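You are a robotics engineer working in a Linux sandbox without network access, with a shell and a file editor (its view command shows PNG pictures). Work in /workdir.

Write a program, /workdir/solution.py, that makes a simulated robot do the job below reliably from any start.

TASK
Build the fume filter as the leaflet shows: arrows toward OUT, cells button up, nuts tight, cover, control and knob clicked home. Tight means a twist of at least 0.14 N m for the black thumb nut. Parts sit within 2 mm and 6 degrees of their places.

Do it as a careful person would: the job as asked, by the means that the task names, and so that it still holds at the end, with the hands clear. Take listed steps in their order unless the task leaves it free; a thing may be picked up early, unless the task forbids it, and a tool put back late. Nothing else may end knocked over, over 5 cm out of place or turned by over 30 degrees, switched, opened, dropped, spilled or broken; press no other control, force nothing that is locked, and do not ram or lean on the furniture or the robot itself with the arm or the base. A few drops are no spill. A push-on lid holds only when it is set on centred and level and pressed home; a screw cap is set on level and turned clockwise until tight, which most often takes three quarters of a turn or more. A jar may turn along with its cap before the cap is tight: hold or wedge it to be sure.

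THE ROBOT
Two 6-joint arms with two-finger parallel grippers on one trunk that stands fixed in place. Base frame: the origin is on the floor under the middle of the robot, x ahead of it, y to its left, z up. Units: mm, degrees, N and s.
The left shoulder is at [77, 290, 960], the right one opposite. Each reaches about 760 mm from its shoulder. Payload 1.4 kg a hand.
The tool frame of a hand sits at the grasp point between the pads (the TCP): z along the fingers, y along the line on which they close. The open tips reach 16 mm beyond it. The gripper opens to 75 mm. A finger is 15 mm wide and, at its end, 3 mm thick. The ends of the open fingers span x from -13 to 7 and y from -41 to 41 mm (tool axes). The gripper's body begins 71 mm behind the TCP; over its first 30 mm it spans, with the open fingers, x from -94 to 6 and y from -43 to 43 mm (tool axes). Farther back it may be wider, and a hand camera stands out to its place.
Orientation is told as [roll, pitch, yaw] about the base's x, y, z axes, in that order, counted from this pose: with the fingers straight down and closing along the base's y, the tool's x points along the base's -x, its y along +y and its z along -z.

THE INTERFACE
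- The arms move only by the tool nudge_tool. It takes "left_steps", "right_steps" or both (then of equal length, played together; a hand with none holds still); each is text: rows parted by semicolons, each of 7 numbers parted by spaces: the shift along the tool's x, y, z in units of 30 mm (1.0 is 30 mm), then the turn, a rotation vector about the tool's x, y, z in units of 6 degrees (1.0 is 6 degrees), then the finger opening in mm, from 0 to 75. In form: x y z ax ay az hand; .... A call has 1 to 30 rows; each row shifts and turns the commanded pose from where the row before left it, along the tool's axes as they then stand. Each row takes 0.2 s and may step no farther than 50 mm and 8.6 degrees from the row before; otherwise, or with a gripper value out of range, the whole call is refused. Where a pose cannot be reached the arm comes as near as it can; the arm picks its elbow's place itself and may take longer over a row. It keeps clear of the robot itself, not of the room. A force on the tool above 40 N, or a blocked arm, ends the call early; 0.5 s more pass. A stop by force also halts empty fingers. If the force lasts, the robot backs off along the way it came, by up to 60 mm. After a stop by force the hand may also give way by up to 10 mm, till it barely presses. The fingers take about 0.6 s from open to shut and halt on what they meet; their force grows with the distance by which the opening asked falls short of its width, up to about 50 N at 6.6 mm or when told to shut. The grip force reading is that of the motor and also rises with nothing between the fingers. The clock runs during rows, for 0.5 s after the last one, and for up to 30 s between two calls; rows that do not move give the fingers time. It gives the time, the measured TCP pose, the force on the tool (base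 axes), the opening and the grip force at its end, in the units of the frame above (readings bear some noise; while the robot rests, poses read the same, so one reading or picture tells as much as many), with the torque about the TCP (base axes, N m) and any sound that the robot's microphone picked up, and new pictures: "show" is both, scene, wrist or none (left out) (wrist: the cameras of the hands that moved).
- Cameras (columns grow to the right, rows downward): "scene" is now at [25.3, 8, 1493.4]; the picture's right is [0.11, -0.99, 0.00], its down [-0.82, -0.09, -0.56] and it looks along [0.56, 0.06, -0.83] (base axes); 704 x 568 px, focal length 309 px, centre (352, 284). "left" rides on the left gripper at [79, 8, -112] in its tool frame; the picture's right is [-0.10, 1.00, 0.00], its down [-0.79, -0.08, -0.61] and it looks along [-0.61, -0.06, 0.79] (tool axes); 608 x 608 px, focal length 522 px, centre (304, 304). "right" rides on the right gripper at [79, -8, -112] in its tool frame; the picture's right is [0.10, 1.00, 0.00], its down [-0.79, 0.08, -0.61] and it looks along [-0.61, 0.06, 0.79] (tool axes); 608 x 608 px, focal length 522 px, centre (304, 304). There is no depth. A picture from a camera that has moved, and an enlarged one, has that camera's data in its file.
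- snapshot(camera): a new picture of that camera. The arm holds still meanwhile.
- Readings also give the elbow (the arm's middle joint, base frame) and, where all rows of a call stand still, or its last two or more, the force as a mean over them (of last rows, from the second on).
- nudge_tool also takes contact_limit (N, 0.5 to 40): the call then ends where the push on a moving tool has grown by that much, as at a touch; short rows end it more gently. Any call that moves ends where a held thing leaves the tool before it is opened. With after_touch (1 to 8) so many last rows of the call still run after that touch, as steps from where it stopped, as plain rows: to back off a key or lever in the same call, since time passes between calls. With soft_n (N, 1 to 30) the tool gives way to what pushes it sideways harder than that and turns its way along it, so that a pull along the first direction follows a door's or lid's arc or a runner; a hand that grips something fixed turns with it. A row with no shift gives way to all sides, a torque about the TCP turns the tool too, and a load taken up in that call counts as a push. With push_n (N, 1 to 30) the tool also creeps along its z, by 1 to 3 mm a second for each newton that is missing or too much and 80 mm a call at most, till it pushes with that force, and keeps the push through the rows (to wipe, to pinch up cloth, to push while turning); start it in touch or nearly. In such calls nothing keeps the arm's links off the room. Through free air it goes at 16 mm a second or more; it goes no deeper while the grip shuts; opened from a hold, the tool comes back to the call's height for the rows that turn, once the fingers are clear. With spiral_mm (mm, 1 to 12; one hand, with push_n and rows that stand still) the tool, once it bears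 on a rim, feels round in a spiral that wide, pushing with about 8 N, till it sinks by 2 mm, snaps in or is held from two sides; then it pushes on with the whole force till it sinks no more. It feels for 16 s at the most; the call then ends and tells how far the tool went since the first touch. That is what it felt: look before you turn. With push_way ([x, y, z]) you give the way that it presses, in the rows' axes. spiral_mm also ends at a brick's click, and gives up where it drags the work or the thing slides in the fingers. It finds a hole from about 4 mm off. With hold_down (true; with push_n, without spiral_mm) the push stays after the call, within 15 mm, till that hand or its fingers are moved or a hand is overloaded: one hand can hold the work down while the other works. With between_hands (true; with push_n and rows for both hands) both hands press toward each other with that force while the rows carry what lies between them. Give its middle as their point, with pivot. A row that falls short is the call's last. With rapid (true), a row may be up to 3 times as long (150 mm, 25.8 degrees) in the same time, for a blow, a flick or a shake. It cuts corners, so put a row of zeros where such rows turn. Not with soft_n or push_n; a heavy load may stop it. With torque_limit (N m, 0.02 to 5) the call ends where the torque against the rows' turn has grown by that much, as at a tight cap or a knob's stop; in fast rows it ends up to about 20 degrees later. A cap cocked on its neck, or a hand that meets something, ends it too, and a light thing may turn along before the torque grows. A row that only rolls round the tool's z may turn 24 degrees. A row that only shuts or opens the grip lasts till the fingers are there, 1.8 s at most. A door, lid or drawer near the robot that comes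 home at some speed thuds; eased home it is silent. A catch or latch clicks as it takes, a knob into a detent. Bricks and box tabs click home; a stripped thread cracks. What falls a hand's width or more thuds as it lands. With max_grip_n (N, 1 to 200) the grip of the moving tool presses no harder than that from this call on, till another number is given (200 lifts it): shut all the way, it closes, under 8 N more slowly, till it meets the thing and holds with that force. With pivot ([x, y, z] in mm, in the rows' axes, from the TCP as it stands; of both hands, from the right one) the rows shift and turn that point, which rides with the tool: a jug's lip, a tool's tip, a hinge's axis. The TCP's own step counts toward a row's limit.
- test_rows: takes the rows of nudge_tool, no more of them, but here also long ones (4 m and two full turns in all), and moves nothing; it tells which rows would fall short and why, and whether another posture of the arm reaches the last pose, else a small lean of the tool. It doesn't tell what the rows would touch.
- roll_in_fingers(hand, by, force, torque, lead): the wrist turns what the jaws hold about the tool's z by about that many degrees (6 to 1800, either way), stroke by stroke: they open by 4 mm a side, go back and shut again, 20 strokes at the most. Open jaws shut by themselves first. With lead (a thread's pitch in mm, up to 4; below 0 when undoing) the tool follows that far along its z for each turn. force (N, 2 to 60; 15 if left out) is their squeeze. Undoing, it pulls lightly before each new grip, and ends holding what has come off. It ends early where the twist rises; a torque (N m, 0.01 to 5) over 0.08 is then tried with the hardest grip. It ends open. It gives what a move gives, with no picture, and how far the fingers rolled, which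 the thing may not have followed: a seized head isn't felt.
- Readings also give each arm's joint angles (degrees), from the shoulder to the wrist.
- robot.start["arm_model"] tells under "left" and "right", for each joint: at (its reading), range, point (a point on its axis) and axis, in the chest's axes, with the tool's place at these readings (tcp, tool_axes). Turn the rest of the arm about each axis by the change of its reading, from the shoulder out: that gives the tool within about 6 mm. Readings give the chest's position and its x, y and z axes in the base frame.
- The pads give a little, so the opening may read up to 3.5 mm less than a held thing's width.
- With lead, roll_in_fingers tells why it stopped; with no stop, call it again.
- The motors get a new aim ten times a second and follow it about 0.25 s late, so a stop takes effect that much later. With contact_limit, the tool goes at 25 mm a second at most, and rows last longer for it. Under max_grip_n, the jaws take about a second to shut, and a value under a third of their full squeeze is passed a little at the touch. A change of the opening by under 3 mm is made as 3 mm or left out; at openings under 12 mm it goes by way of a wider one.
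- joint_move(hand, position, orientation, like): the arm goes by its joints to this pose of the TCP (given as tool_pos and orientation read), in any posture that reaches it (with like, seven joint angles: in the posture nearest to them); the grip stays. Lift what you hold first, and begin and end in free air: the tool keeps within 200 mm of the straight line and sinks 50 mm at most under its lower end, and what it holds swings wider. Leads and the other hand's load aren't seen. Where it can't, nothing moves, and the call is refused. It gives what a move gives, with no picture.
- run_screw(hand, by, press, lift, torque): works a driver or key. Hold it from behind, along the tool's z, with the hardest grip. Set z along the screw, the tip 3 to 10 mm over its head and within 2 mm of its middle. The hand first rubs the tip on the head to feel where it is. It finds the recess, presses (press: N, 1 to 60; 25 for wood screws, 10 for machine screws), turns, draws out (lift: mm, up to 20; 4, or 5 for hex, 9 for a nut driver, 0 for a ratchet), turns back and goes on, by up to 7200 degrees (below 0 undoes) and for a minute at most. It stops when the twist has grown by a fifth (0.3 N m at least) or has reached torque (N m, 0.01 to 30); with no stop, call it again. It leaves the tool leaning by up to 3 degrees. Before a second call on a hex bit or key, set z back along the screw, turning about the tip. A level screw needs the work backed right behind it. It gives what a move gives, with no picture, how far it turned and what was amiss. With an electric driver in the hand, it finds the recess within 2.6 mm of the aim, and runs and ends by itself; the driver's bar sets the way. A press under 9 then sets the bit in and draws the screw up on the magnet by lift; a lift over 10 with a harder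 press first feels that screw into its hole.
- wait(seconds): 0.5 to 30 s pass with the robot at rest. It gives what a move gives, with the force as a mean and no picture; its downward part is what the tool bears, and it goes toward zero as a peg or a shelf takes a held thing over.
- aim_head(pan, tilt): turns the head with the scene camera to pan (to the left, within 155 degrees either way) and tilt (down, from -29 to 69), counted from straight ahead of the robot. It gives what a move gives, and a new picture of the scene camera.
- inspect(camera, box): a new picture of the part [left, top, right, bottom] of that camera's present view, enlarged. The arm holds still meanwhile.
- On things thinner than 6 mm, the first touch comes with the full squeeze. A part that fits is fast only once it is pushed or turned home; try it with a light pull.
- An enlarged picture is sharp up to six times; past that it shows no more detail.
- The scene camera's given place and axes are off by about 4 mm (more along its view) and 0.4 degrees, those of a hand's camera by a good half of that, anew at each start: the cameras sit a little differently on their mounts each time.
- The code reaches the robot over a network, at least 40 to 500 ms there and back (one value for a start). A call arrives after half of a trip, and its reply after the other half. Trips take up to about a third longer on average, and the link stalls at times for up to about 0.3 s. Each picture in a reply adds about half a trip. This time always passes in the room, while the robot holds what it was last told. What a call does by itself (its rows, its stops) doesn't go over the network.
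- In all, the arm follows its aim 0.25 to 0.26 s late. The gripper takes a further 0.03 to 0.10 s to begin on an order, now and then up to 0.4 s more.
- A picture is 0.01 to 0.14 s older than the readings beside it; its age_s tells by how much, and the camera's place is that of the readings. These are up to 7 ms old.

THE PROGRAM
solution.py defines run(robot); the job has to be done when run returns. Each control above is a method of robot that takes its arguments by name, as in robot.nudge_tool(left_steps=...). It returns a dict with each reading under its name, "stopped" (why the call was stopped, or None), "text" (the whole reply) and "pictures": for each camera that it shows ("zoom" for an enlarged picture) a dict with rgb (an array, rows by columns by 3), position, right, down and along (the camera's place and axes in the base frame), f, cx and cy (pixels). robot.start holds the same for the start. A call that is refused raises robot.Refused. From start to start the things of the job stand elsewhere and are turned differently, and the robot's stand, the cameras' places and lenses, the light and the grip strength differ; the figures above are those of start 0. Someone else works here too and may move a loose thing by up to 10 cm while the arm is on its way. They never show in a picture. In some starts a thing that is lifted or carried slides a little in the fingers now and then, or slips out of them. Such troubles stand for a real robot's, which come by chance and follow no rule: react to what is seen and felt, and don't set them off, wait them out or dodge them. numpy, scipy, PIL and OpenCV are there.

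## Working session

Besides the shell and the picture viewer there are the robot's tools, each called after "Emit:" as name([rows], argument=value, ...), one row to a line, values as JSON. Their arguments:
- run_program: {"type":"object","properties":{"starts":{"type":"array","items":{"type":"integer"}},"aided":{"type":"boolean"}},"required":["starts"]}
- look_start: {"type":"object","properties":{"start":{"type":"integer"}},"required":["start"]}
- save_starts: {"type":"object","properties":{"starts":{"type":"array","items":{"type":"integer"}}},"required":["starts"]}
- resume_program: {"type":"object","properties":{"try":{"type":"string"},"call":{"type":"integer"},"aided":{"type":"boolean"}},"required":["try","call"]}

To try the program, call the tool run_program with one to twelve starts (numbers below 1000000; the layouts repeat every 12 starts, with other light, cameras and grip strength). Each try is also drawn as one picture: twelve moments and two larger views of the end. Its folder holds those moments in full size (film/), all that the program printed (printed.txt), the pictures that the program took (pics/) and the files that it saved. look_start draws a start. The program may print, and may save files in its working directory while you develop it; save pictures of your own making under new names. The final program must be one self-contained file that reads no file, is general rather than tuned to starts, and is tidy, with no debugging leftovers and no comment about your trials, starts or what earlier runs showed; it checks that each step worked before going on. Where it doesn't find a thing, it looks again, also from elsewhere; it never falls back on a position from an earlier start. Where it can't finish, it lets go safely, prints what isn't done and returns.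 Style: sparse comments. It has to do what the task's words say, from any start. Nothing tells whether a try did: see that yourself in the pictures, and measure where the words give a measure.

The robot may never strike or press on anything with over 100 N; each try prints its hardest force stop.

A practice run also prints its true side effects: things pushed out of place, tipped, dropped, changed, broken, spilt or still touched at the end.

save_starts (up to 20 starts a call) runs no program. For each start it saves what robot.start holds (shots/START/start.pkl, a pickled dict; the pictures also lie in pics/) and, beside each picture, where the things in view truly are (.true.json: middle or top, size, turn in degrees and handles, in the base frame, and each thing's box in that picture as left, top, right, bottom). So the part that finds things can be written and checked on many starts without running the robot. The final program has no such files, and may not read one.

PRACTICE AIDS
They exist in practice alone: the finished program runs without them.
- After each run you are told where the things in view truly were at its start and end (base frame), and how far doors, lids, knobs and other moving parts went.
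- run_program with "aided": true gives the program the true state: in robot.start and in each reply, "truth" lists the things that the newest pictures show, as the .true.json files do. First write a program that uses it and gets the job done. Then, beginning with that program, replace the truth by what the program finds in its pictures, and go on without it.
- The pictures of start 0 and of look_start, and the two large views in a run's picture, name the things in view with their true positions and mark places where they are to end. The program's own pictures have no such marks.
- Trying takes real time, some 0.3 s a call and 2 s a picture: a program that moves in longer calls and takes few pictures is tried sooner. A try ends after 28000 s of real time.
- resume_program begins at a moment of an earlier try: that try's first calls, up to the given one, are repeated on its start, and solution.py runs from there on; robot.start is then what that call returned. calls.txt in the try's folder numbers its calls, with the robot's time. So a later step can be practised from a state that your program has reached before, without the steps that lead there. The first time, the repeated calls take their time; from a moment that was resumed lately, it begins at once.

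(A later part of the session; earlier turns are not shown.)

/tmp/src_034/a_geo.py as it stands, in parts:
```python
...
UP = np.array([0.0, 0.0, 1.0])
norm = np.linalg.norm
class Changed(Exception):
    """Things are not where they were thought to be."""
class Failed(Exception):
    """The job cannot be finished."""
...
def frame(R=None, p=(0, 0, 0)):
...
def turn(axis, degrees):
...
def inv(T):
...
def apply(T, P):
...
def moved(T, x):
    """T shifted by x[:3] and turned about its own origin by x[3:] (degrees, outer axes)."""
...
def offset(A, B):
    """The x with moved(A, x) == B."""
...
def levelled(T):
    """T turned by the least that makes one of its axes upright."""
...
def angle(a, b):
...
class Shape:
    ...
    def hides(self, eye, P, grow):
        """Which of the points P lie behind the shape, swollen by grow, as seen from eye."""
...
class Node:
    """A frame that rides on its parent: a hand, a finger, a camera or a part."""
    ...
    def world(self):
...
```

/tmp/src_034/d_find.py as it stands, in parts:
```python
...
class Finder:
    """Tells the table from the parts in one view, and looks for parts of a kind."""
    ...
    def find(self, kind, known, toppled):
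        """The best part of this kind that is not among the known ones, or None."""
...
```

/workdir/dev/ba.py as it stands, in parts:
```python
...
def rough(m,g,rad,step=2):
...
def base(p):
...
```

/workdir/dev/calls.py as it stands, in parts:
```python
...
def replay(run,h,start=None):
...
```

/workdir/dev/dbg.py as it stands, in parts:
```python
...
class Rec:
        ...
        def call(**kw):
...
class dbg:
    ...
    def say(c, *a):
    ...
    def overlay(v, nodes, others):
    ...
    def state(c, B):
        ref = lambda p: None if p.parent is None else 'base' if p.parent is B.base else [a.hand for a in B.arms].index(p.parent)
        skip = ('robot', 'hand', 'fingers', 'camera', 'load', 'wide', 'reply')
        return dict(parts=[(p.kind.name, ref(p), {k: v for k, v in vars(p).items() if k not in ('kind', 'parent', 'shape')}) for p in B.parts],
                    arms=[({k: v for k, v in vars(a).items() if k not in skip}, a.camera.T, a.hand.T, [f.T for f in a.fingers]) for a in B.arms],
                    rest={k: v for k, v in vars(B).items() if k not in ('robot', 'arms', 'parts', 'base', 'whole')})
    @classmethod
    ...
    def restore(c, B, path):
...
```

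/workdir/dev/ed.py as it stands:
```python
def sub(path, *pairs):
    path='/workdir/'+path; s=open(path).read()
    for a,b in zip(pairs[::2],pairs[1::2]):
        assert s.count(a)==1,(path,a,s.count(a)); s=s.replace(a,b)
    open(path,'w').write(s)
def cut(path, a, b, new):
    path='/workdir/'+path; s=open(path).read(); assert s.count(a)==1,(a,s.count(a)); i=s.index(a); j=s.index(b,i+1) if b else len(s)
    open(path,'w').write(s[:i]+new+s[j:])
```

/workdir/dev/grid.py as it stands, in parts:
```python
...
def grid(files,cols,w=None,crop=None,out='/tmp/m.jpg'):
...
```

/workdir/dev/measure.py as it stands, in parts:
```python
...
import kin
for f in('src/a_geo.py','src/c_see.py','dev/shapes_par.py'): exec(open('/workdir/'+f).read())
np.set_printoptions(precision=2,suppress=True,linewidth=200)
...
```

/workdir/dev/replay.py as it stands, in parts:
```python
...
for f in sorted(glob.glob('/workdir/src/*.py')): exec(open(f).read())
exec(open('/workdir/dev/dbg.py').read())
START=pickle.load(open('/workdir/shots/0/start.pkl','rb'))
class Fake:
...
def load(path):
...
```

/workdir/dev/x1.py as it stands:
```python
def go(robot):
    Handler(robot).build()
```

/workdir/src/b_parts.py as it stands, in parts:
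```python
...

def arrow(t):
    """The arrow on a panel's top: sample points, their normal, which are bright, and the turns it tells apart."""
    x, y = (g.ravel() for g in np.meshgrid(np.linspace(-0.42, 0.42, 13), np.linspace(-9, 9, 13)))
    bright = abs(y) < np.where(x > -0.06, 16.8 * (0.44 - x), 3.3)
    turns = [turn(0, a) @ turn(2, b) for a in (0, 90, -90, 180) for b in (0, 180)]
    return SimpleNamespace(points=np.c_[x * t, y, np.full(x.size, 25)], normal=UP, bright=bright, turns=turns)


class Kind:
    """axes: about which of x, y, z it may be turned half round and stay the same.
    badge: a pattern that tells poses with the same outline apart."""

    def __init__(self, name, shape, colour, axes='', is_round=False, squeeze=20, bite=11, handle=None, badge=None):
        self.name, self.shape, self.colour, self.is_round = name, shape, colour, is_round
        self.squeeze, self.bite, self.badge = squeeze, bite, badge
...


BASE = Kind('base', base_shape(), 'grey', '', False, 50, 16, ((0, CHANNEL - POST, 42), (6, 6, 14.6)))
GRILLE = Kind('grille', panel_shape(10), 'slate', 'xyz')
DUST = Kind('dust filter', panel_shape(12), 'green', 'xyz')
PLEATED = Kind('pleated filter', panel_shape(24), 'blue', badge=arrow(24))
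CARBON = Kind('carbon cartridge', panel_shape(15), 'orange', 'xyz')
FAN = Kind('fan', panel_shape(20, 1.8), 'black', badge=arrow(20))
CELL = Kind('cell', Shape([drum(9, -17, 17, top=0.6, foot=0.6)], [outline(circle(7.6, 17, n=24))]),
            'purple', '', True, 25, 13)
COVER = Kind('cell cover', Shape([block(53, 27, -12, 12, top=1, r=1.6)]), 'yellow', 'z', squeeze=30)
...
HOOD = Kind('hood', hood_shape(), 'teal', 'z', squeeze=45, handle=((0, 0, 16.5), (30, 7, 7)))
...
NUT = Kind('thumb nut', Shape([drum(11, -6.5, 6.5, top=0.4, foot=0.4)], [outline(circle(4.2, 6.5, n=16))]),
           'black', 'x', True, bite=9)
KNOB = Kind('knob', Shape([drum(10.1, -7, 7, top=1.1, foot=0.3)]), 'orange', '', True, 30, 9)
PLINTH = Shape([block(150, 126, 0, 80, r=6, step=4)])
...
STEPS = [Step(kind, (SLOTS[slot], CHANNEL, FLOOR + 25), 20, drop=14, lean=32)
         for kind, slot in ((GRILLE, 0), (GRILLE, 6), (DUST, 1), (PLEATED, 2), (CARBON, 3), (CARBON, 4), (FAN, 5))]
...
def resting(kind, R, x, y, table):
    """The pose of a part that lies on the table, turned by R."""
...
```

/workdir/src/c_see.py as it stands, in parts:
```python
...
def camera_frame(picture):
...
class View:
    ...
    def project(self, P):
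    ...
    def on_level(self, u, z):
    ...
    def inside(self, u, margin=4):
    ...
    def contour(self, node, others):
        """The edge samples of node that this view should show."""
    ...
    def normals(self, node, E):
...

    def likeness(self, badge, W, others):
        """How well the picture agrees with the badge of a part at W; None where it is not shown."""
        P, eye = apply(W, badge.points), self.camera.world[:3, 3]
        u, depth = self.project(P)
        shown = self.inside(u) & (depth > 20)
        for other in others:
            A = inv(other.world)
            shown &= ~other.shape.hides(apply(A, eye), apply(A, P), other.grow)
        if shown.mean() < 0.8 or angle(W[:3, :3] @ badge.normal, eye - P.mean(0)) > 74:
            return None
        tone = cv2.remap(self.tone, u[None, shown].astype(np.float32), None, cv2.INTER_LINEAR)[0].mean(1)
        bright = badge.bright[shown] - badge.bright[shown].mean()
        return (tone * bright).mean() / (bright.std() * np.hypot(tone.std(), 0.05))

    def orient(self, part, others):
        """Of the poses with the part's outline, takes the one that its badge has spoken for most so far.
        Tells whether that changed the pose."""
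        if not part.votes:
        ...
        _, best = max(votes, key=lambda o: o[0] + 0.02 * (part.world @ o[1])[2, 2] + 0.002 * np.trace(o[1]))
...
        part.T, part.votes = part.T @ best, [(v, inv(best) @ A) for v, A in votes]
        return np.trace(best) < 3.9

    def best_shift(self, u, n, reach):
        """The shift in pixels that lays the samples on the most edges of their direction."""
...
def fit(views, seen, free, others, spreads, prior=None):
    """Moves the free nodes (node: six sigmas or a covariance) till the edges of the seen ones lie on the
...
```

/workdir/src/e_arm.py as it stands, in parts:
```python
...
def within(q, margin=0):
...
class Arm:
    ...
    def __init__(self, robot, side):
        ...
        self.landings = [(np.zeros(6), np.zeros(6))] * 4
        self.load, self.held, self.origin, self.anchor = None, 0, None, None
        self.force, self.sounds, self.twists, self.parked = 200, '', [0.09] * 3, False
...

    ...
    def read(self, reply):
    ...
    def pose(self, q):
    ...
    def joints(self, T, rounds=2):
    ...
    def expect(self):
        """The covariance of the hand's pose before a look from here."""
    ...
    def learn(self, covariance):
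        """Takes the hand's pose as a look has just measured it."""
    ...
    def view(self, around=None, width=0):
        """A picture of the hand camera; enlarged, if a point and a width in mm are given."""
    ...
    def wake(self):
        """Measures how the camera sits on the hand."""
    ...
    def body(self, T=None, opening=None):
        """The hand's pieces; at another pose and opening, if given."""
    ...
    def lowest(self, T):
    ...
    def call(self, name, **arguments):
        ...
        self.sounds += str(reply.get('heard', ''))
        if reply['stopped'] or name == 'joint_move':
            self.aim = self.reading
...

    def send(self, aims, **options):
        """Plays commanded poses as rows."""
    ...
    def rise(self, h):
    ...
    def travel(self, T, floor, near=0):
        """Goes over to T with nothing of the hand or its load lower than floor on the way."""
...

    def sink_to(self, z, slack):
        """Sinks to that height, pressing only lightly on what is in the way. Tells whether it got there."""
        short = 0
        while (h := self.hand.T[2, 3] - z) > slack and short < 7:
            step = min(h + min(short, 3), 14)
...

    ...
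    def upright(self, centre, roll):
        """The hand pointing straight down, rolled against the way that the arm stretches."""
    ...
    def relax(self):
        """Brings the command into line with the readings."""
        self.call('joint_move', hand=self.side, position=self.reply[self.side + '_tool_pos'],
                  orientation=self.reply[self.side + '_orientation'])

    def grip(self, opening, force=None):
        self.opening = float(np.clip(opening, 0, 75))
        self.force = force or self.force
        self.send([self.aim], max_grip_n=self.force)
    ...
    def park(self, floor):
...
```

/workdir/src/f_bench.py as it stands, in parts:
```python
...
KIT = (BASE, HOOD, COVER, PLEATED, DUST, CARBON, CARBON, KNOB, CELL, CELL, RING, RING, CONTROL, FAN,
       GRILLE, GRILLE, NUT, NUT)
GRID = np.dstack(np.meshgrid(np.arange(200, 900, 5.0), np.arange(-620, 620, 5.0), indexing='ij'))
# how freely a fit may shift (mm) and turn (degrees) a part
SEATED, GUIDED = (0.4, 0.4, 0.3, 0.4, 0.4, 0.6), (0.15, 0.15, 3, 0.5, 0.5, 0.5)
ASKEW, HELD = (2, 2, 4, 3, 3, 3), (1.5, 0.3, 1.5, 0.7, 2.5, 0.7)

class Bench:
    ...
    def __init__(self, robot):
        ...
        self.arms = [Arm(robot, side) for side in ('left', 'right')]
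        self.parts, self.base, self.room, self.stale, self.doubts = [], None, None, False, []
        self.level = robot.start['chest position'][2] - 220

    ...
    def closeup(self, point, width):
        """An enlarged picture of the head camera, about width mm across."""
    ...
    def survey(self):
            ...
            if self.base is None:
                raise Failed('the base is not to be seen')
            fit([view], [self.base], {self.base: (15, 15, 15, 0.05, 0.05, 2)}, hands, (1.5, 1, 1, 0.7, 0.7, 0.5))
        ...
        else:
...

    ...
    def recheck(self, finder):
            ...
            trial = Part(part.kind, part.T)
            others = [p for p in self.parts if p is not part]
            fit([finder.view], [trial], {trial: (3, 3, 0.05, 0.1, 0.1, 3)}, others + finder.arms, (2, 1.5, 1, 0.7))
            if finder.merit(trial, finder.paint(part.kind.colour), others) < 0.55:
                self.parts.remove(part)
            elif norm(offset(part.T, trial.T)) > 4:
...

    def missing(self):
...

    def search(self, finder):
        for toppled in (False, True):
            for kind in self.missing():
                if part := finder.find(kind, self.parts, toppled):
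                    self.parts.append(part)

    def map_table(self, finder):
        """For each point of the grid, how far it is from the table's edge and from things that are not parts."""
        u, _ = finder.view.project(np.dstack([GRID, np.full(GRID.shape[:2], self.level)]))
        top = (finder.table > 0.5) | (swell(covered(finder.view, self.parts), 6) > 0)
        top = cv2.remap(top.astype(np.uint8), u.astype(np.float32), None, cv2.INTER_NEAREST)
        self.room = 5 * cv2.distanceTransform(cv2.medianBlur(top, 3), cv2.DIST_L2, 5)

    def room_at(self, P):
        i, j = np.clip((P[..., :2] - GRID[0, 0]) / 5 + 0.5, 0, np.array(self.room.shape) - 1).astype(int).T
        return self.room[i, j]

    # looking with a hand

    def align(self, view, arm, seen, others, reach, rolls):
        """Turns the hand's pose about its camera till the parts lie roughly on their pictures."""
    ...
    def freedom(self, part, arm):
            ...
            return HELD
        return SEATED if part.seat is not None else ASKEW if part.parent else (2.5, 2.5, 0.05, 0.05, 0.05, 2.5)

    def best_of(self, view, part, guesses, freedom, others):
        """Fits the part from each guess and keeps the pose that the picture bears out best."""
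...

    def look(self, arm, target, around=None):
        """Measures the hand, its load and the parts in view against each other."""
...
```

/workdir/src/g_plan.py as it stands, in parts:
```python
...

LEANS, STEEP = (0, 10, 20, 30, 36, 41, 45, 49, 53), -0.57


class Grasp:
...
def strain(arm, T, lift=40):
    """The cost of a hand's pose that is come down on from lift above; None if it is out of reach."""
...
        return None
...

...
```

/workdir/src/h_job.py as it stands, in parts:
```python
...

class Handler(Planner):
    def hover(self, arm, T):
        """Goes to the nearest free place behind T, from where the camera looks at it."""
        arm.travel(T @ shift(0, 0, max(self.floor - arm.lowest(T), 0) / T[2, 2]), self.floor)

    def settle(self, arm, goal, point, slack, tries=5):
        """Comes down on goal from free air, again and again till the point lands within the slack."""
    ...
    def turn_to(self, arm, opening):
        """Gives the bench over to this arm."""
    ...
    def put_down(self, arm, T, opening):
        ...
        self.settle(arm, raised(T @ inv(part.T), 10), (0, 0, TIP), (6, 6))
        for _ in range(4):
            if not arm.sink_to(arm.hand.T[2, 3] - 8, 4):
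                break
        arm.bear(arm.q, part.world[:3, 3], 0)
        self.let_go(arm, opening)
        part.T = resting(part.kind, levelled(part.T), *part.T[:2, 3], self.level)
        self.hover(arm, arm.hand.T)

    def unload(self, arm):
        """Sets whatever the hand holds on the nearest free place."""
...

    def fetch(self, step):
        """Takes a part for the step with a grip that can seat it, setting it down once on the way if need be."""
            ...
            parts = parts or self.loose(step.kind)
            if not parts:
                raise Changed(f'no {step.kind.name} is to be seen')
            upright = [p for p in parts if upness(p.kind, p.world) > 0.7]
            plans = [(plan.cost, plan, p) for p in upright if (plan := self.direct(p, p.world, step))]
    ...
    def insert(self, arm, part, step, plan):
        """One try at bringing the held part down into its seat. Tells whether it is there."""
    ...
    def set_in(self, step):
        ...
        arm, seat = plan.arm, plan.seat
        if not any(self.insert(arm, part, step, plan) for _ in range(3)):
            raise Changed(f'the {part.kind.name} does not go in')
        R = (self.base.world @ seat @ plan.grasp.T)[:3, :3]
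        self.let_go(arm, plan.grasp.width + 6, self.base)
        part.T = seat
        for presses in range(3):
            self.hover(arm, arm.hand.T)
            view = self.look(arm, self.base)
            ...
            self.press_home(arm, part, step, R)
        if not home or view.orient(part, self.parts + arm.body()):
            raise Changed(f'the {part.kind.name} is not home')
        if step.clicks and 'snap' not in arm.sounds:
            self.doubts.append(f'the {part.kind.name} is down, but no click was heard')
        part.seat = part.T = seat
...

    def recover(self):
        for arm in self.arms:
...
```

View /tmp/m.jpg

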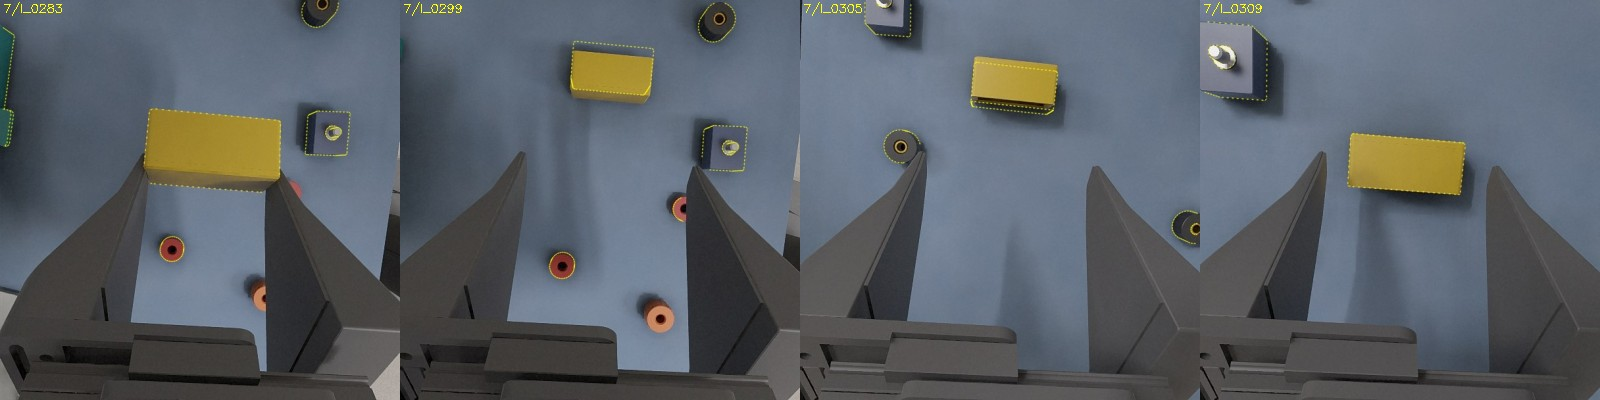

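```bash
cd /workdir; cat > /tmp/e.py <<'E'
exec(open('/workdir/dev/ed.py').read())
cut('src/b_parts.py','def arrow(t):','class Kind:','''class Badge:
    """A pattern on one face that tells poses with the same outline apart. rate judges the tones at its points."""

    def __init__(self, x, y, z, normal, turns, rate):
        self.points = np.stack(np.broadcast_arrays(x, y, z), -1).astype(float)
        self.normal, self.turns, self.rate = np.array(normal), turns, rate


def agreement(tone, bright):
    tone, bright = tone.mean(-1), bright - bright.mean()
    return (tone * bright).mean() / (bright.std() * np.hypot(tone.std(), 0.05))


def stripes(tone):
    across, along = (tone.mean((k, 2)).std() for k in (0, 1))
    return (across - along) / (across + along + 0.03)


U, V = np.meshgrid(*[np.linspace(-1, 1, 15)] * 2)
ROLLS, FLIP = [turn(0, a) @ turn(2, b) for a in (0, 90, -90, 180) for b in (0, 180)], [np.eye(4), turn(0, 180)]
ARROW = abs(V) < np.where(U > -0.14, 0.82 - 0.78 * U, 0.37)
ARROWS = {t: Badge(0.42 * t * U, 9 * V, 25, UP, ROLLS, lambda tone: agreement(tone, ARROW)) for t in (20, 24)}
BARS = Badge(5, 12 * U, 12 * V, (1, 0, 0), ROLLS[:4], stripes)
BUTTON = Badge(4 * U, 4 * V, 17, UP, FLIP, lambda tone: 1 - abs(tone.mean((0, 1)) @ (-1.2, 2.4, -1.2)))
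BORE = Badge(5.5 * U, 5.5 * V, -7, -UP, FLIP, lambda tone: agreement(tone, np.hypot(U, V) > 0.55))


''')
sub('src/b_parts.py',"badge=arrow(24)","badge=ARROWS[24]","badge=arrow(20)","badge=ARROWS[20]",
"'slate', 'xyz')","'slate', 'xyz', badge=BARS)","'purple', '', True, 25, 13)","'purple', '', True, 25, 13, badge=BUTTON)","'orange', '', True, 30, 9)","'orange', '', True, 30, 9, badge=BORE)",
'''stay the same.
    badge: a pattern that tells poses with the same outline apart."""''','''stay the same."""''')
cut('src/c_see.py','    def likeness(','    def orient(','''    def likeness(self, badge, W, others):
        """How well the picture agrees with the badge of a part at W; None where it is not shown."""
        P, eye = apply(W, badge.points).reshape(-1, 3), self.camera.world[:3, 3]
        u, depth = self.project(P)
        shown = self.inside(u) & (depth > 20)
        for other in others:
            A = inv(other.world)
            shown &= ~other.shape.hides(apply(A, eye), apply(A, P), other.grow)
        if shown.mean() < 0.95 or angle(W[:3, :3] @ badge.normal, eye - P.mean(0)) > 72:
            return None
        return badge.rate(cv2.remap(self.tone, u.reshape(*U.shape, 2).astype(np.float32), None, cv2.INTER_LINEAR))

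''')
sub('src/c_see.py','''        Tells whether that changed the pose."""''','''        Tells whether that matters."""''',
"        return np.trace(best) < 3.9\n","        return not any(np.allclose(best, twin) for twin in part.kind.twins)\n")
sub('src/e_arm.py','''        short = 0
        while (h := self.hand.T[2, 3] - z) > slack and short < 7:''','''        short, free = 0, self.push()
        while (h := self.hand.T[2, 3] - z) > slack and short < 7 and self.push() < free + 10:''',
'''    def sink_to(self''','''    def push(self):
        """The downward push that the hand reads, with the joints' friction."""
        return self.reply.get(self.side + '_mean force', self.reply[self.side + '_wrist_force'])[2]

    def sink_to(self''')
sub('src/g_plan.py',"if T[2, 2] > STEEP or not within(arm.joints(T, 0), -6):","if T[2, 2] > STEEP or apply(T, (-44, 0, -300))[1] < WALL or not within(arm.joints(T, 0), -6):",
"LEANS, STEEP = (0, 10, 20, 30, 36, 41, 45, 49, 53), -0.57\n","LEANS, STEEP = (0, 10, 20, 30, 36, 41, 45, 49, 53), -0.57\nWALL = -460  # the wrists keep left of this, as the bench stands in a corner\n")
sub('src/h_job.py','''        for _ in range(4):
            if not arm.sink_to(arm.hand.T[2, 3] - 8, 4):
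                break
''','''        free = arm.push()
        for _ in range(5):
            if not arm.sink_to(arm.hand.T[2, 3] - 6, 3) or arm.push() > free + 4:
                break
''','''        part.T = resting(part.kind, levelled(part.T), *part.T[:2, 3], self.level)
        self.hover(arm, arm.hand.T)
''','''        part.T = settled(part.kind, part.T, self.level)
        self.hover(arm, arm.hand.T)
''')
open('/workdir/src/b_parts.py','a').write('''

def settled(kind, T, table):
    """Where a part comes to rest that is let go with its lowest edge on the table."""
    edge = kind.shape.corners[apply(T, kind.shape.corners)[:, 2].argmin()]
    x, y, _ = T[:3, 3] + apply(T, edge) - apply(levelled(T), edge)
    return resting(kind, levelled(T), x, y, table)
''')
cut('src/f_bench.py','    def search(self','    def map_table','''    def search(self, finder):
        """At first all parts stand upright. What turns up later may have fallen, and is looked at more closely."""
        if self.room is None:
            for kind in self.missing():
                if part := finder.find(kind, self.parts, False):
                    self.parts.append(part)
        for kind in self.missing():
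            refuted = []
            while len(refuted) < 3 and (rough := finder.find(kind, self.parts + refuted, True)):
                near = Finder(self.closeup(rough.T[:3, 3], 330), self.level, finder.arms)
                part = near.find(kind, self.parts, True)
                dbg.say('  refound', kind.name, rough.T[:3, 3], rough.T[2, :3], rough.merit, part and (part.T[:3, 3], part.T[2, :3], round(float(part.merit), 2)))  #D
                if part and part.merit > 0.7:
                    self.parts.append(part)
                    near.view.orient(part, self.parts + finder.arms)
                    break
                refuted.append(rough)

''')
E
python /tmp/e.py; cat > dev/t_fall.py <<'E'
exec(open('/workdir/dev/replay.py').read())
KN={k.name:k for k in KIT}; ims=[]
for f in sorted(glob.glob('/workdir/runs/035_start*/c_*.pkl')):
    D=pickle.load(open(f,'rb'))
    if len(sys.argv)>1 and not any(a in f or a in D['kind'] for a in sys.argv[1:]): continue
    R=Fake(); dbg.robot=R; B=Handler(R); dbg.restore(B,f); kind=KN[D['kind']]
    p=D['shots'][0]['zoom']; v=View({**p,'rgb':cv2.imdecode(p['rgb'],1)},Node(camera_frame(p)))
    known=[q for q in B.parts if norm(q.T[:3,3]-D['T'][:3,3])>1]
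    hands=[n for arm in B.arms for n in arm.body()+[arm.camera]]
    # knob etc. keep their survey frame: refit known ones
    for q in known: fit([v],[q],{q:(5,5,.05,.1,.1,3)},known,(3,2,1.5,1))
    F=Finder(v,B.level,hands); t0=time.time(); part=F.find(kind,known,True); dbg.f=open('/dev/null','w')
    msg='NONE'
    if part:
        sc=[v.likeness(kind.badge,part.T@A,known) for A in kind.badge.turns] if kind.badge else []
        v.orient(part,known+[part])
        msg='m%.2f d%s up%s %s'%(part.merit,(part.T[:3,3]-D['T'][:3,3]).round(0),part.T[2,:3].round(0)+0,[round(float(s),2) for s in sc if s is not None])
        if D['tag']=='LAID': msg+=' zdot %.1f'%(part.T[:3,2]@D['T'][:3,2])
        im=dbg.overlay(v,[part],known); u=v.project(part.T[:3,3])[0].astype(int); ims.append(cv2.getRectSubPix(im,(220,220),tuple(map(float,u)))[:,:,::-1].copy())
    print(f[-18:-4],D['tag'][:4],kind.name[:8],'%.1fs'%(time.time()-t0),msg)
from grid import grid
grid(ims,10,160)
E
python dev/t_fall.py
```

```text
_start2/c_0049 DROP grille 0.9s m1.37 d[-25.  32. -20.] up[1. 0. 0.] [-0.87, 0.87]
_start2/c_0072 DROP cell 0.1s m1.40 d[-4.  2.  0.] up[0. 0. 1.] [0.96]
_start2/c_0100 DROP carbon c 0.5s m1.37 d[-0.  0.  0.] up[0. 0. 1.] []
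_start2/c_0129 DROP knob 0.1s m1.48 d[ 1. -0. -0.] up[0. 0. 1.] [0.01]
_start2/c_0195 DROP thumb nu 0.1s m1.42 d[1. 1. 0.] up[0. 0. 1.] []
_start2/c_0224 DROP fan 0.5s m1.38 d[-24.  28. -15.] up[-1.  0.  0.] [0.14, 0.02]
_start2/c_0248 DROP damper r 0.1s m1.48 d[-2. -0. -0.] up[0. 0. 1.] []
_start2/c_0277 DROP cell cov 0.6s m1.46 d[-1.  1.  0.] up[0. 0. 1.] []
_start2/c_0300 DROP speed co 0.4s m1.36 d[-1. -1. -0.] up[0. 0. 1.] []
_start2/c_0329 DROP dust fil 0.5s m1.41 d[-2.  1.  0.] up[0. 0. 1.] []
_start2/c_0364 DROP pleated  0.5s m1.43 d[-2.  0.  0.] up[0. 0. 1.] [0.7, 0.94, -0.07, -0.02]
_start2/c_0387 DROP cell 0.1s m1.39 d[-23. -13.  -8.] up[-1.  0.  0.] [0.91]
_start2/c_0411 DROP grille 1.0s m1.28 d[-1.  2. -0.] up[0. 0. 1.] []
_start2/c_0433 DROP carbon c 0.5s m1.37 d[-1. -1. -0.] up[0. 0. 1.] []
_start2/c_0460 DROP thumb nu 0.1s m1.40 d[-1.  1. -0.] up[0. 0. 1.] []
_start2/c_0485 DROP damper r 0.1s m1.48 d[-2. -1.  0.] up[0. 0. 1.] []
_start2/c_0512 DROP hood 10.5s m1.33 d[-10.  -3.   0.] up[0. 0. 1.] []
_start4/c_0039 DROP grille 0.5s m1.35 d[-2. -2. -0.] up[0. 0. 1.] [0.72, -0.72]
_start4/c_0065 DROP cell 0.1s m1.33 d[-3.  0. -0.] up[0. 0. 1.] [0.95]
_start4/c_0087 DROP carbon c 0.5s m1.35 d[-1. -1.  0.] up[0. 0. 1.] []
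_start4/c_0117 DROP knob 0.1s m1.46 d[-3. -1. -0.] up[0. 0. 1.] [0.03]
_start4/c_0157 DROP thumb nu 0.1s m1.44 d[-3.  2.  0.] up[0. 0. 1.] []
_start4/c_0186 DROP fan 0.5s m1.28 d[-2. -2. -0.] up[0. 0. 1.] [0.71, 0.93, -0.15, -0.07]
_start4/c_0211 DROP damper r 0.1s m1.47 d[-2. -1.  0.] up[0. 0. 1.] []
_start4/c_0236 DROP cell cov 0.4s m1.48 d[-1.  0.  0.] up[0. 0. 1.] []
_start4/c_0259 DROP speed co 0.3s m1.24 d[ 1.  1. -0.] up[0. 0. 1.] []
_start4/c_0282 DROP dust fil 0.4s m1.39 d[-1. -1. -0.] up[0. 0. 1.] []
_start4/c_0309 DROP pleated  0.5s m1.27 d[ 16. -33. -13.] up[-1.  0.  0.] [0.15, 0.02]
_start4/c_0332 DROP cell 0.1s m1.36 d[-1.  0. -0.] up[0. 0. 1.] [0.96]
_start4/c_0356 DROP grille 0.4s m1.24 d[-1. -0.  0.] up[0. 0. 1.] []
_start4/c_0380 DROP carbon c 0.5s m1.39 d[ 12.  31. -17.] up[-1.  0.  0.] []
_start4/c_0426 DROP thumb nu 0.1s m1.44 d[-1.  2.  0.] up[0. 0. 1.] []
_start4/c_0452 DROP damper r 0.1s m1.46 d[-2. -1.  0.] up[0. 0. 1.] []
_start4/c_0482 DROP hood 10.4s m1.21 d[-9. -1.  0.] up[0. 0. 1.] []
_start5/c_0051 LAID cell 0.1s m1.27 d[8. 5. 0.] up[-1.  0.  0.] [0.15] zdot 1.0
_start5/c_0094 LAID knob 0.1s m1.45 d[-3.  3. -0.] up[-1.  0.  0.] [-0.0] zdot 1.0
_start5/c_0141 LAID knob 0.1s m1.47 d[-0. -1.  0.] up[ 0.  0. -1.] [0.68] zdot 1.0
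_start5/c_0181 LAID thumb nu 0.1s m1.35 d[-0.  1.  0.] up[-1.  0.  0.] [] zdot 1.0
_start5/c_0220 LAID thumb nu 0.1s m1.38 d[1. 3. 0.] up[0. 0. 1.] [] zdot -1.0
_start7/c_0054 LAID cell 0.1s m1.32 d[5. 3. 0.] up[-1.  0.  0.] [0.21] zdot 1.0
_start7/c_0098 LAID knob 0.1s m1.47 d[-1.  2. -0.] up[-1.  0.  0.] [] zdot 1.0
_start7/c_0141 LAID knob 0.1s m1.48 d[-1. -0.  0.] up[ 0.  0. -1.] [0.71] zdot 1.0
_start7/c_0225 LAID thumb nu 0.1s m1.36 d[-1.  2.  0.] up[-1.  0.  0.] [] zdot -1.0
_start7/c_0265 LAID thumb nu 0.1s m1.37 d[-1.  2.  0.] up[0. 0. 1.] [] zdot -1.0
_start7/c_0302 LAID cell cov 0.3s m1.38 d[-2.  6.  0.] up[0. 1. 0.] [] zdot -1.0
_start7/c_0360 LAID cell cov 0.3s m1.38 d[-2. -2.  0.] up[0. 1. 0.] [] zdot -1.0
_start7/c_0397 LAID speed co 0.4s m1.22 d[-3.  1.  0.] up[-1.  0.  0.] [] zdot 1.0
_start7/c_0444 LAID grille 1.0s m1.38 d[ 0. -1.  0.] up[1. 0. 0.] [-0.9, 0.9] zdot -1.0
_start7/c_0481 LAID pleated  0.5s m1.36 d[ 1. -0.  0.] up[-1.  0.  0.] [0.91, 0.68, 0.08, -0.04] zdot 1.0
_start7/c_0515 LAID dust fil 0.5s m1.30 d[ 1. -1.  0.] up[-1.  0.  0.] [] zdot -0.0
_start7/c_0551 LAID carbon c 0.5s m1.37 d[ 0.  0. -0.] up[-1.  0.  0.] [] zdot -1.0
```

```bash
cd /workdir; grep -B2 "CHANGED" runs/035_start2/log.txt | grep look | cut -c1-200; grep -B2 "CHANGED" runs/035_start4/log.txt | grep look | cut -c1-200; python dev/grid.py 4 420 1 runs/035_start2/l_0019.jpg runs/035_start2/l_0139.jpg runs/035_start2/l_0149.jpg runs/035_start2/l_0339.jpg
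```

```text
  19    24   look l [ 8.1  2.9 -8.4 -2.4  1.8  3.9] plea:0.90 carb:0.00 fan:0.89[-2.1  0.1  0.   0.  -0.  -2. ] gril:0.34[ 1.2  0.9  0.  -0.   0.   2.4]
 139   189   look r [11.6  0.8  2.6  0.4 -1.9  0. ] hood:0.62 thum:0.89 thum:0.13[-2.2  2.9 -0.   0.  -0.   0.1]
 149   201   look r [ 9.7  0.3  1.2  0.7 -2.1 -0.1] hood:0.63 thum:0.11 thum:0.25[-2.3  1.5 -0.   0.  -0.  -0.1]
 159   213   look r [10.2 -0.1  1.4  0.6 -2.1 -0.1] hood:0.63 thum:0.15 thum:0.17[-3.3  3.7 -0.  -0.  -0.   0. ]
 339   456   look l [-0.4 -0.1 -0.2 -0.4 -0.1 -0.1] base:0.54 plea:0.96 gril:0.93 carb:0.95 fan:0.08[-0.4  0.5  0.   0.  -0.   4.6] dust:0.91
 396   595   look r [ 0.4 -0.2  0.7  0.1  0.   0. ] damp:0.87 thum:0.04 thum:0.87
```

View /tmp/m.jpg

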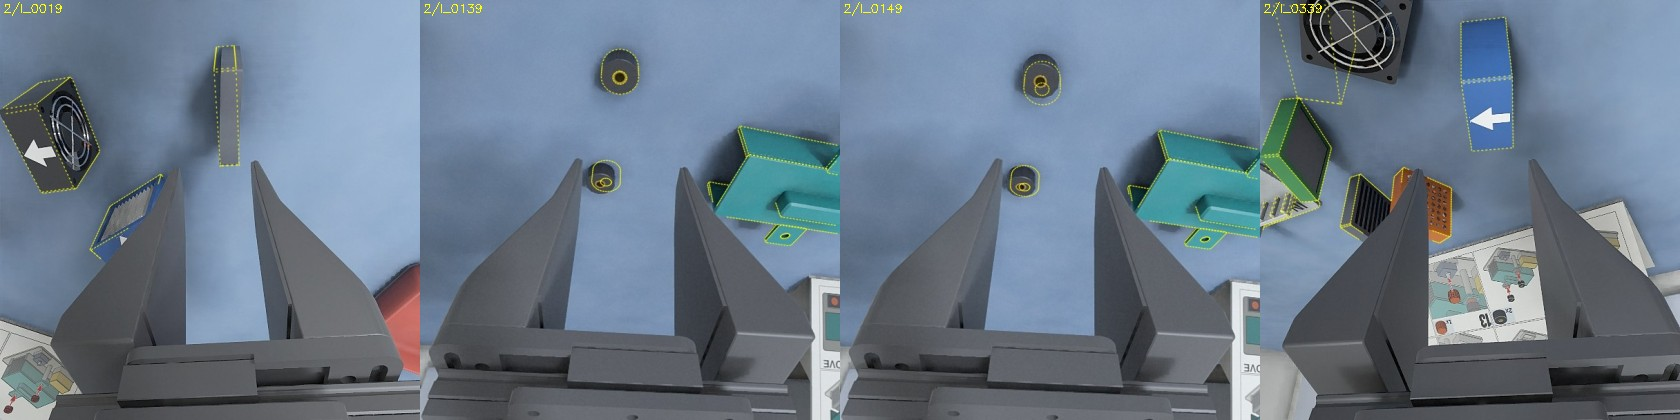

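```bash
cd /workdir; cat > /tmp/e.py <<'E'
exec(open('/workdir/dev/ed.py').read())
cut('src/f_bench.py','    def look(self, arm',None,'''    def check_load(self, view, arm, others):
        """Finds how the load sits in the fingers, in case it has slid."""
        load = arm.load
        self.best_of(view, load, [arm.anchor], HELD, others)
        if view.support(load, others)[0] < 0.6:
            slides = itertools.product((0, -7, 7), (0,), (0, -8, 8, 16), (0,), (0, -12, 12, -25, 25), (0,))
            self.best_of(view, load, [moved(arm.anchor, np.array(x)) for x in slides], HELD, others)
        if norm(offset(arm.anchor, load.T)) > 4:
            arm.anchor = load.T

    def catch(self, view, part, others):
        """Searches the surroundings for a part on the table whose outline has not found its picture."""
        share, count = view.support(part, others)
        if share > 0.6 or count < 15:
            return False
        _, u, n, depth = view.normals(part, view.contour(part, others))
        miss, _ = view.best_shift(u, n, int(9 * view.f / depth.mean()))
        guess = frame(part.T[:3, :3], view.on_level(view.project(part.T[:3, 3])[0] + miss, part.T[2, 3]))
        self.best_of(view, part, [part.T] + [moved(guess, np.r_[[0] * 5, a]) for a in (0, -5, 5)], LYING, others)
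        return view.support(part, others)[0] > share + 0.15

    def look(self, arm, target, around=None):
        """Measures the hand, its load and the parts in view against each other."""
        view, load = arm.view(), arm.load
        doubt = arm.expect()
        others = self.parts + arm.body()
        seen = [p for p in self.parts if p in (target, load) or len(view.contour(p, others)) > 10
                and view.project(p.world[:3, 3])[0][1] < 0.72 * view.size[1]]
        prior = {n: n.T for n in seen + [arm.hand]} | {p: p.seat for p in seen if p.seat is not None}
        if load:
            self.check_load(view, arm, others)
            prior[load] = arm.anchor
        unsure = bool(np.trace(doubt[3:, 3:]) > 1.5)
        if fixed := [p for p in seen if p is not load]:
            self.align(view, arm, fixed, others, *((72, (-4, -2, 0, 2, 4)) if unsure else (36, (-2, 0, 2))))
        free = {arm.hand: doubt} | {p: self.freedom(p, arm) for p in seen}
        C = fit([view], seen, free, others, (4, 3, 3) * unsure + (2.5, 2, 1.5, 1, 0.7, 0.5), prior)
        loose = [p for p in seen if p in self.loose()]
        if any([self.catch(view, p, others) for p in loose]):
            C = fit([view], seen, free, others, (1.5, 1, 1, 0.7, 0.7, 0.5), prior)
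        support = {p: view.support(p, others) for p in seen}
        dbg.look(self, arm, [view], seen, others, support, prior)  #D
        gone = [p for p, (share, count) in support.items()
                if (share < 0.35 if p in (target, load) else share < 0.2 and count > 30 and not p.vouched)]
        for part in gone:
            self.stale = part.vouched = True
        if gone := [p for p in gone if load is None or p in (target, load, self.base)]:
            for node, T in prior.items():
                node.T = T
            if target in gone and target not in (load, self.base):
                self.parts.remove(target)
            raise Changed(f'the {gone[0].kind.name} is not where it was')
        arm.learn(C[arm.hand])
        if around is not None:
            view = arm.view(around, 100)
            before = {n: n.T for n in seen + [arm.hand]}  #D
            C = fit([view], seen, C, others, (0.6, 0.4, 0.3))
            dbg.look(self, arm, [view], seen, others, {target: view.support(target, others)}, before)  #D
            arm.learn(C[arm.hand])
        for part in set(loose) - {target}:
            if support[part][0] < 0.7 or support[part][1] < 30 or norm(part.T[:3, 3] - target.world[:3, 3]) > 150:
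                part.T = prior[part]
        if target in loose and view.orient(target, others):
            raise Changed(f'the {target.kind.name} faces another way')
        return view
''')
sub('src/f_bench.py',"ASKEW if part.parent else (2.5, 2.5, 0.05, 0.05, 0.05, 2.5)","ASKEW if part.parent else LYING",
"ASKEW, HELD = (2, 2, 4, 3, 3, 3), (1.5, 0.3, 1.5, 0.7, 2.5, 0.7)","ASKEW, HELD, LYING = (2, 2, 4, 3, 3, 3), (1.5, 0.3, 1.5, 0.7, 2.5, 0.7), (2.5, 2.5, 0.05, 0.05, 0.05, 2.5)",
"part.merit > 0.7:","part.merit > 0.85:")
sub('src/c_see.py',"        dbg.say('  badge', part.kind.name, [s and round(float(s), 2) for s in scores], np.trace(best) < 3.9)  #D","        dbg.say('  badge', part.kind.name, [s and round(float(s), 2) for s in scores]) if np.trace(best) < 3.9 else None  #D")
E
python /tmp/e.py; cat > /tmp/a.py <<'E'
exec(open('/workdir/dev/replay.py').read())
for f in ('2/k_0019','2/k_0139','2/k_0149','2/k_0159','4/k_0396','7/k_0299','5/k_0091'):
    B,a=load('/workdir/runs/035_start'+f+'.pkl')
    for p in B.parts: p.votes=[]
    try: B.look(*a)
    except Changed as e: print(e)
E
python /tmp/a.py | cut -c1-220
```

```text
  19     0   look l [ 7.7  2.1 -8.5 -2.5  1.6  4.5] plea:0.88 carb:0.00 fan:0.89 gril:0.89
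 139     0   look r [10.8  2.   3.   0.3 -1.8  0.1] hood:0.62 thum:0.88 thum:0.83
 149     0   look r [10.9  1.7  1.3  0.5 -2.1  0. ] hood:0.64 thum:0.84 thum:0.84
 159     0   look r [10.7  1.8  1.8  0.5 -2.   0.1] hood:0.63 thum:0.84 thum:0.84
 396     0   look r [ 0.4 -0.2  0.7  0.1  0.   0. ] damp:0.87 thum:0.05[ 4.4  2.2 -0.  -0.  -0.   5. ] thum:0.87
the thumb nut is not where it was
 299     0   look r [-0.2 -0.7 -1.2 -0.  -0.2 -0. ] cell:0.96[0.2 4.8 0.  0.  0.  0.1] damp:0.94 damp:0.94 spee:0.62 thum:0.79
  91     0   look r [ 0.7 -0.2  0.5 -0.   0.1  0.2] base:0.64 knob:0.87[-2.   3.3 -0.  -0.   0.   0.2] spee:0.68[-0.5 -2.1 -0.  -0.  -0.  -0.6]
```

```bash
cd /workdir; cat > /tmp/e.py <<'E'
exec(open('/workdir/dev/ed.py').read())
sub('src/e_arm.py','''        self.call('joint_move', hand=self.side, position=self.reply[self.side + '_tool_pos'],
                  orientation=self.reply[self.side + '_orientation'])
''','''        try:
            self.call('joint_move', hand=self.side, position=self.reply[self.side + '_tool_pos'],
                      orientation=self.reply[self.side + '_orientation'])
        except self.robot.Refused:
            self.send([self.reading])
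''','''        if reply['stopped'] or name''','''        self.slipped = bool(self.load) and (self.slipped or 'left the tool' in str(reply['stopped'])
                                            or self.gap < self.held - 3)
        if reply['stopped'] or name''',
"self.load, self.held, self.origin, self.anchor = None, 0, None, None","self.load, self.held, self.origin, self.anchor, self.slipped = None, 0, None, None, False")
sub('src/f_bench.py','''            others = [p for p in self.parts if p is not part]
            fit([finder.view], [trial]''','''            others = [p for p in self.parts if p is not part]
            if len(finder.view.contour(part, others + finder.arms)) < 0.4 * len(finder.view.contour(part, [])):
                continue
            fit([finder.view], [trial]''',
"or support[part][1] < 30 or norm(part.T[:3, 3] - target.world[:3, 3]) > 150:","or support[part][1] < 30 or norm(part.T[:2, 3] - arm.hand.T[:2, 3]) > 200:")
sub('src/h_job.py','''            if not parts:
                raise Changed(f'no {step.kind.name} is to be seen')
''','''            parts = parts or self.look_around(step.kind)
''','''    def fetch(self, step):''','''    def look_around(self, kind):
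        """Searches with the hand cameras for a part that the head does not see."""
        for x, y, roll in itertools.product((420, 540), (100, -200, 330), (0, -60, 60)):
            arm = self.arms[y < 0]
            self.turn_to(arm, 75)
            arm.travel(arm.upright(np.array([x, y, self.level + 150]), roll), self.floor)
            finder = Finder(self.look(arm, None), self.level, arm.body())
            if (part := finder.find(kind, self.parts, True)) and part.merit > SURE:
                self.parts.append(part)
                finder.view.orient(part, self.parts + arm.body())
                return [part]
        raise Changed(f'no {kind.name} is to be seen')

    def fetch(self, step):''',
'''        if not any(self.insert(arm, part, step, plan) for _ in range(3)):
            raise Changed(f'the {part.kind.name} does not go in')
''','''        try:
            if not any(self.insert(arm, part, step, plan) for _ in range(3)):
                raise Changed(f'the {part.kind.name} does not go in')
        except Changed:
            if not arm.slipped or norm(offset(self.base.world @ seat, part.world)[:2]) > 10:
                raise
''','''        if not home or view.orient(part, self.parts + arm.body()):
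''','''        if not home or view.orient(part, self.parts + arm.body()):
            if view.support(part, self.parts + arm.body())[0] < 0.45:
                self.parts.remove(part)
''')
sub('src/f_bench.py',"part.merit > 0.85:","part.merit > SURE:","# how freely a fit","SURE = 0.85\n# how freely a fit")
cut('src/h_job.py','    def recover(self)',None,'''    # the whole job

    def withdraw(self):
        """Empties the hands and takes them up."""
        for arm in self.arms:
            if arm.slipped:
                self.parts.remove(arm.load)
                arm.load, arm.slipped = None, False
            if not arm.load and not arm.parked and arm.opening < arm.gap - 3:
                arm.relax()
                arm.grip(arm.gap + 8)
            if not arm.parked and arm.lowest(arm.hand.T) < self.floor - 4:
                arm.rise(self.floor - arm.lowest(arm.hand.T))
            if arm.load:
                self.unload(arm)

    def attempt(self, action, *arguments):
        """Does the action, and starts it afresh after a look round whenever things are not as thought."""
        for k in range(10):
            try:
                if k:
                    self.withdraw()
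                    self.survey()
                return action(*arguments)
            except Changed as change:
                dbg.say('CHANGED', change)  #D
                reason = change
        raise Failed(reason)

    def begin(self):
        for arm in self.arms:
            arm.wake()
        self.survey()

    def review(self):
        """A last look from the head at what shows of the finished filter."""
        self.survey()
        view = self.closeup(self.base.T[:3, 3] + 40 * UP, 260)
        shown = [p for p in self.parts if p.kind in (HOOD, COVER, KNOB, NUT)]
        fit([view], shown + [self.base], {self.base: (4, 4, 2, 0.5, 0.5, 2)}, self.parts, (3, 2, 1.5, 1, 0.7, 0.7))
        dbg.say('review', [(p.kind.name, round(view.support(p, self.parts, 1.0)[0], 2)) for p in shown])  #D
        self.doubts += [f'the {p.kind.name} is not seen in its place at the end' for p in shown
                        if view.support(p, self.parts, 1.0)[0] < 0.3]

    def build(self):
        self.attempt(self.begin)
        self.attempt(self.bring_base)
        while self.steps:
            part = self.attempt(self.set_in, self.steps[0])
            if part.kind is NUT:
                self.attempt(self.tighten, part)
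            self.steps.pop(0)
        self.attempt(self.review)

    def give_up(self):
        """Sets down what is held and clears the hands, as far as that can still be done."""
        for _ in range(3):
            try:
                self.withdraw()
                for arm in self.arms:
                    arm.park(self.floor)
                return
            except (Changed, self.robot.Refused):
                continue


def run(robot):
    job = Handler(robot)
    try:
        job.build()
    except (Failed, robot.Refused) as reason:
        print('Stopped:', reason)
        print('Not done:', ', '.join(step.kind.name for step in job.steps) or 'the last check')
        job.give_up()
    else:
        print('The filter is built.')
    for doubt in job.doubts:
        print('Unsure:', doubt)
''')
sub('src/h_job.py','''class Handler(Planner):
''','''class Handler(Planner):
    def __init__(self, robot):
        super().__init__(robot)
        self.steps, self.doubts = list(STEPS), []

''')
sub('src/f_bench.py',"self.parts, self.base, self.room, self.stale, self.doubts = [], None, None, False, []","self.parts, self.base, self.room, self.whole, self.stale = [], None, None, None, False",
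"raise Failed('the base is not to be seen')","raise Changed('the base is not to be seen')")
sub('dev/dbg.py',"'base', 'whole')}","'base', 'whole', 'steps')}")
open('/workdir/dev/x1.py','w').write("def go(robot):\n    real_run(robot)\n")
sub('dev/dbg.py',"{k: v for k, v in vars(p).items() if k not in ('kind', 'parent', 'shape')}","{k: v for k, v in vars(p).items() if k not in ('kind', 'parent', 'shape')}")
E
python /tmp/e.py; sed -n '/def set_in/,/def tighten/p' src/h_job.py; sed -n '/def insert/,/def press_home/p' src/h_job.py; python -m pyflakes --version 2>&1 | head -1
```

```text
    def set_in(self, step):
        part, plan = self.fetch(step)
        arm, seat = plan.arm, plan.seat
        try:
            if not any(self.insert(arm, part, step, plan) for _ in range(3)):
                raise Changed(f'the {part.kind.name} does not go in')
        except Changed:
            if not arm.slipped or norm(offset(self.base.world @ seat, part.world)[:2]) > 10:
                raise
        R = (self.base.world @ seat @ plan.grasp.T)[:3, :3]
        self.let_go(arm, plan.grasp.width + 6, self.base)
        part.T = seat
        for presses in range(3):
            self.hover(arm, arm.hand.T)
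            view = self.look(arm, self.base)
            height = self.height(view, part, seat, self.parts + arm.body())
            dbg.seat(self, part, seat)  #D
            home = height < (4.5 if part.kind is NUT else 1.8)
            if home and ('snap' in arm.sounds or not step.clicks) or height > step.caught + 2 or presses == 2:
                break
            self.press_home(arm, part, step, R)
        if not home or view.orient(part, self.parts + arm.body()):
            if view.support(part, self.parts + arm.body())[0] < 0.45:
                self.parts.remove(part)
            raise Changed(f'the {part.kind.name} is not home')
        if step.clicks and 'snap' not in arm.sounds:
            self.doubts.append(f'the {part.kind.name} is down, but no click was heard')
        part.seat = part.T = seat
        return part

    def tighten(self, nut):
    def insert(self, arm, part, step, plan):
        """One try at bringing the held part down into its seat. Tells whether it is there."""
        def goal(lift=0):
            return raised(self.base.world @ plan.seat, lift) @ inv(part.T)

        def foot():
            return apply(part.T, (0, 0, part.shape.low[2] * plan.seat[2, 2]))

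        def height():
            return arm.hand.T[2, 3] - goal(plan.lift)[2, 3]

        def rep(t): dbg.say('   ' + t, offset(self.base.world @ plan.seat, part.world), backward(arm.sign, arm.aim) - arm.q, arm.reply.get(arm.side + '_mean force'))  #D
        self.hover(arm, goal())
        self.look(arm, part)
        self.land(arm, part, lambda: goal(step.entry + 4), foot, (1.4, 0.7) if part.kind in PANELS else (0.9, 0.9), True)
        dbg.mark(self, 'lined')  #D
        arm.sounds, stalled = '', np.inf
        while not arm.sink_to(goal(plan.lift)[2, 3], 1) and step.grip + 1.5 < height() < stalled - 2:
            stalled = height()
            rep('stall')  #D
            arm.seek(3)
            rep('seek')  #D
        rep('down')  #D
        if plan.lift and height() < 3.5:
            if height() < -2:
                arm.rise(-height())
            return True
        if height() + plan.lift > max(step.caught, step.grip + 3.5):
            return False
        arm.press(lambda: part.world[:3, 3], 20 if step.clicks else 5, step.clicks)
        if part.kind is NUT or 'snap' in arm.sounds:
            return True
        view = self.look(arm, part, part.world[:3, 3])
        rep('seen')  #D
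        return self.height(view, part, plan.seat, self.parts + arm.body()) < step.caught

    def press_home(self, arm, part, step, R):
python3.13: No module named pyflakes
```

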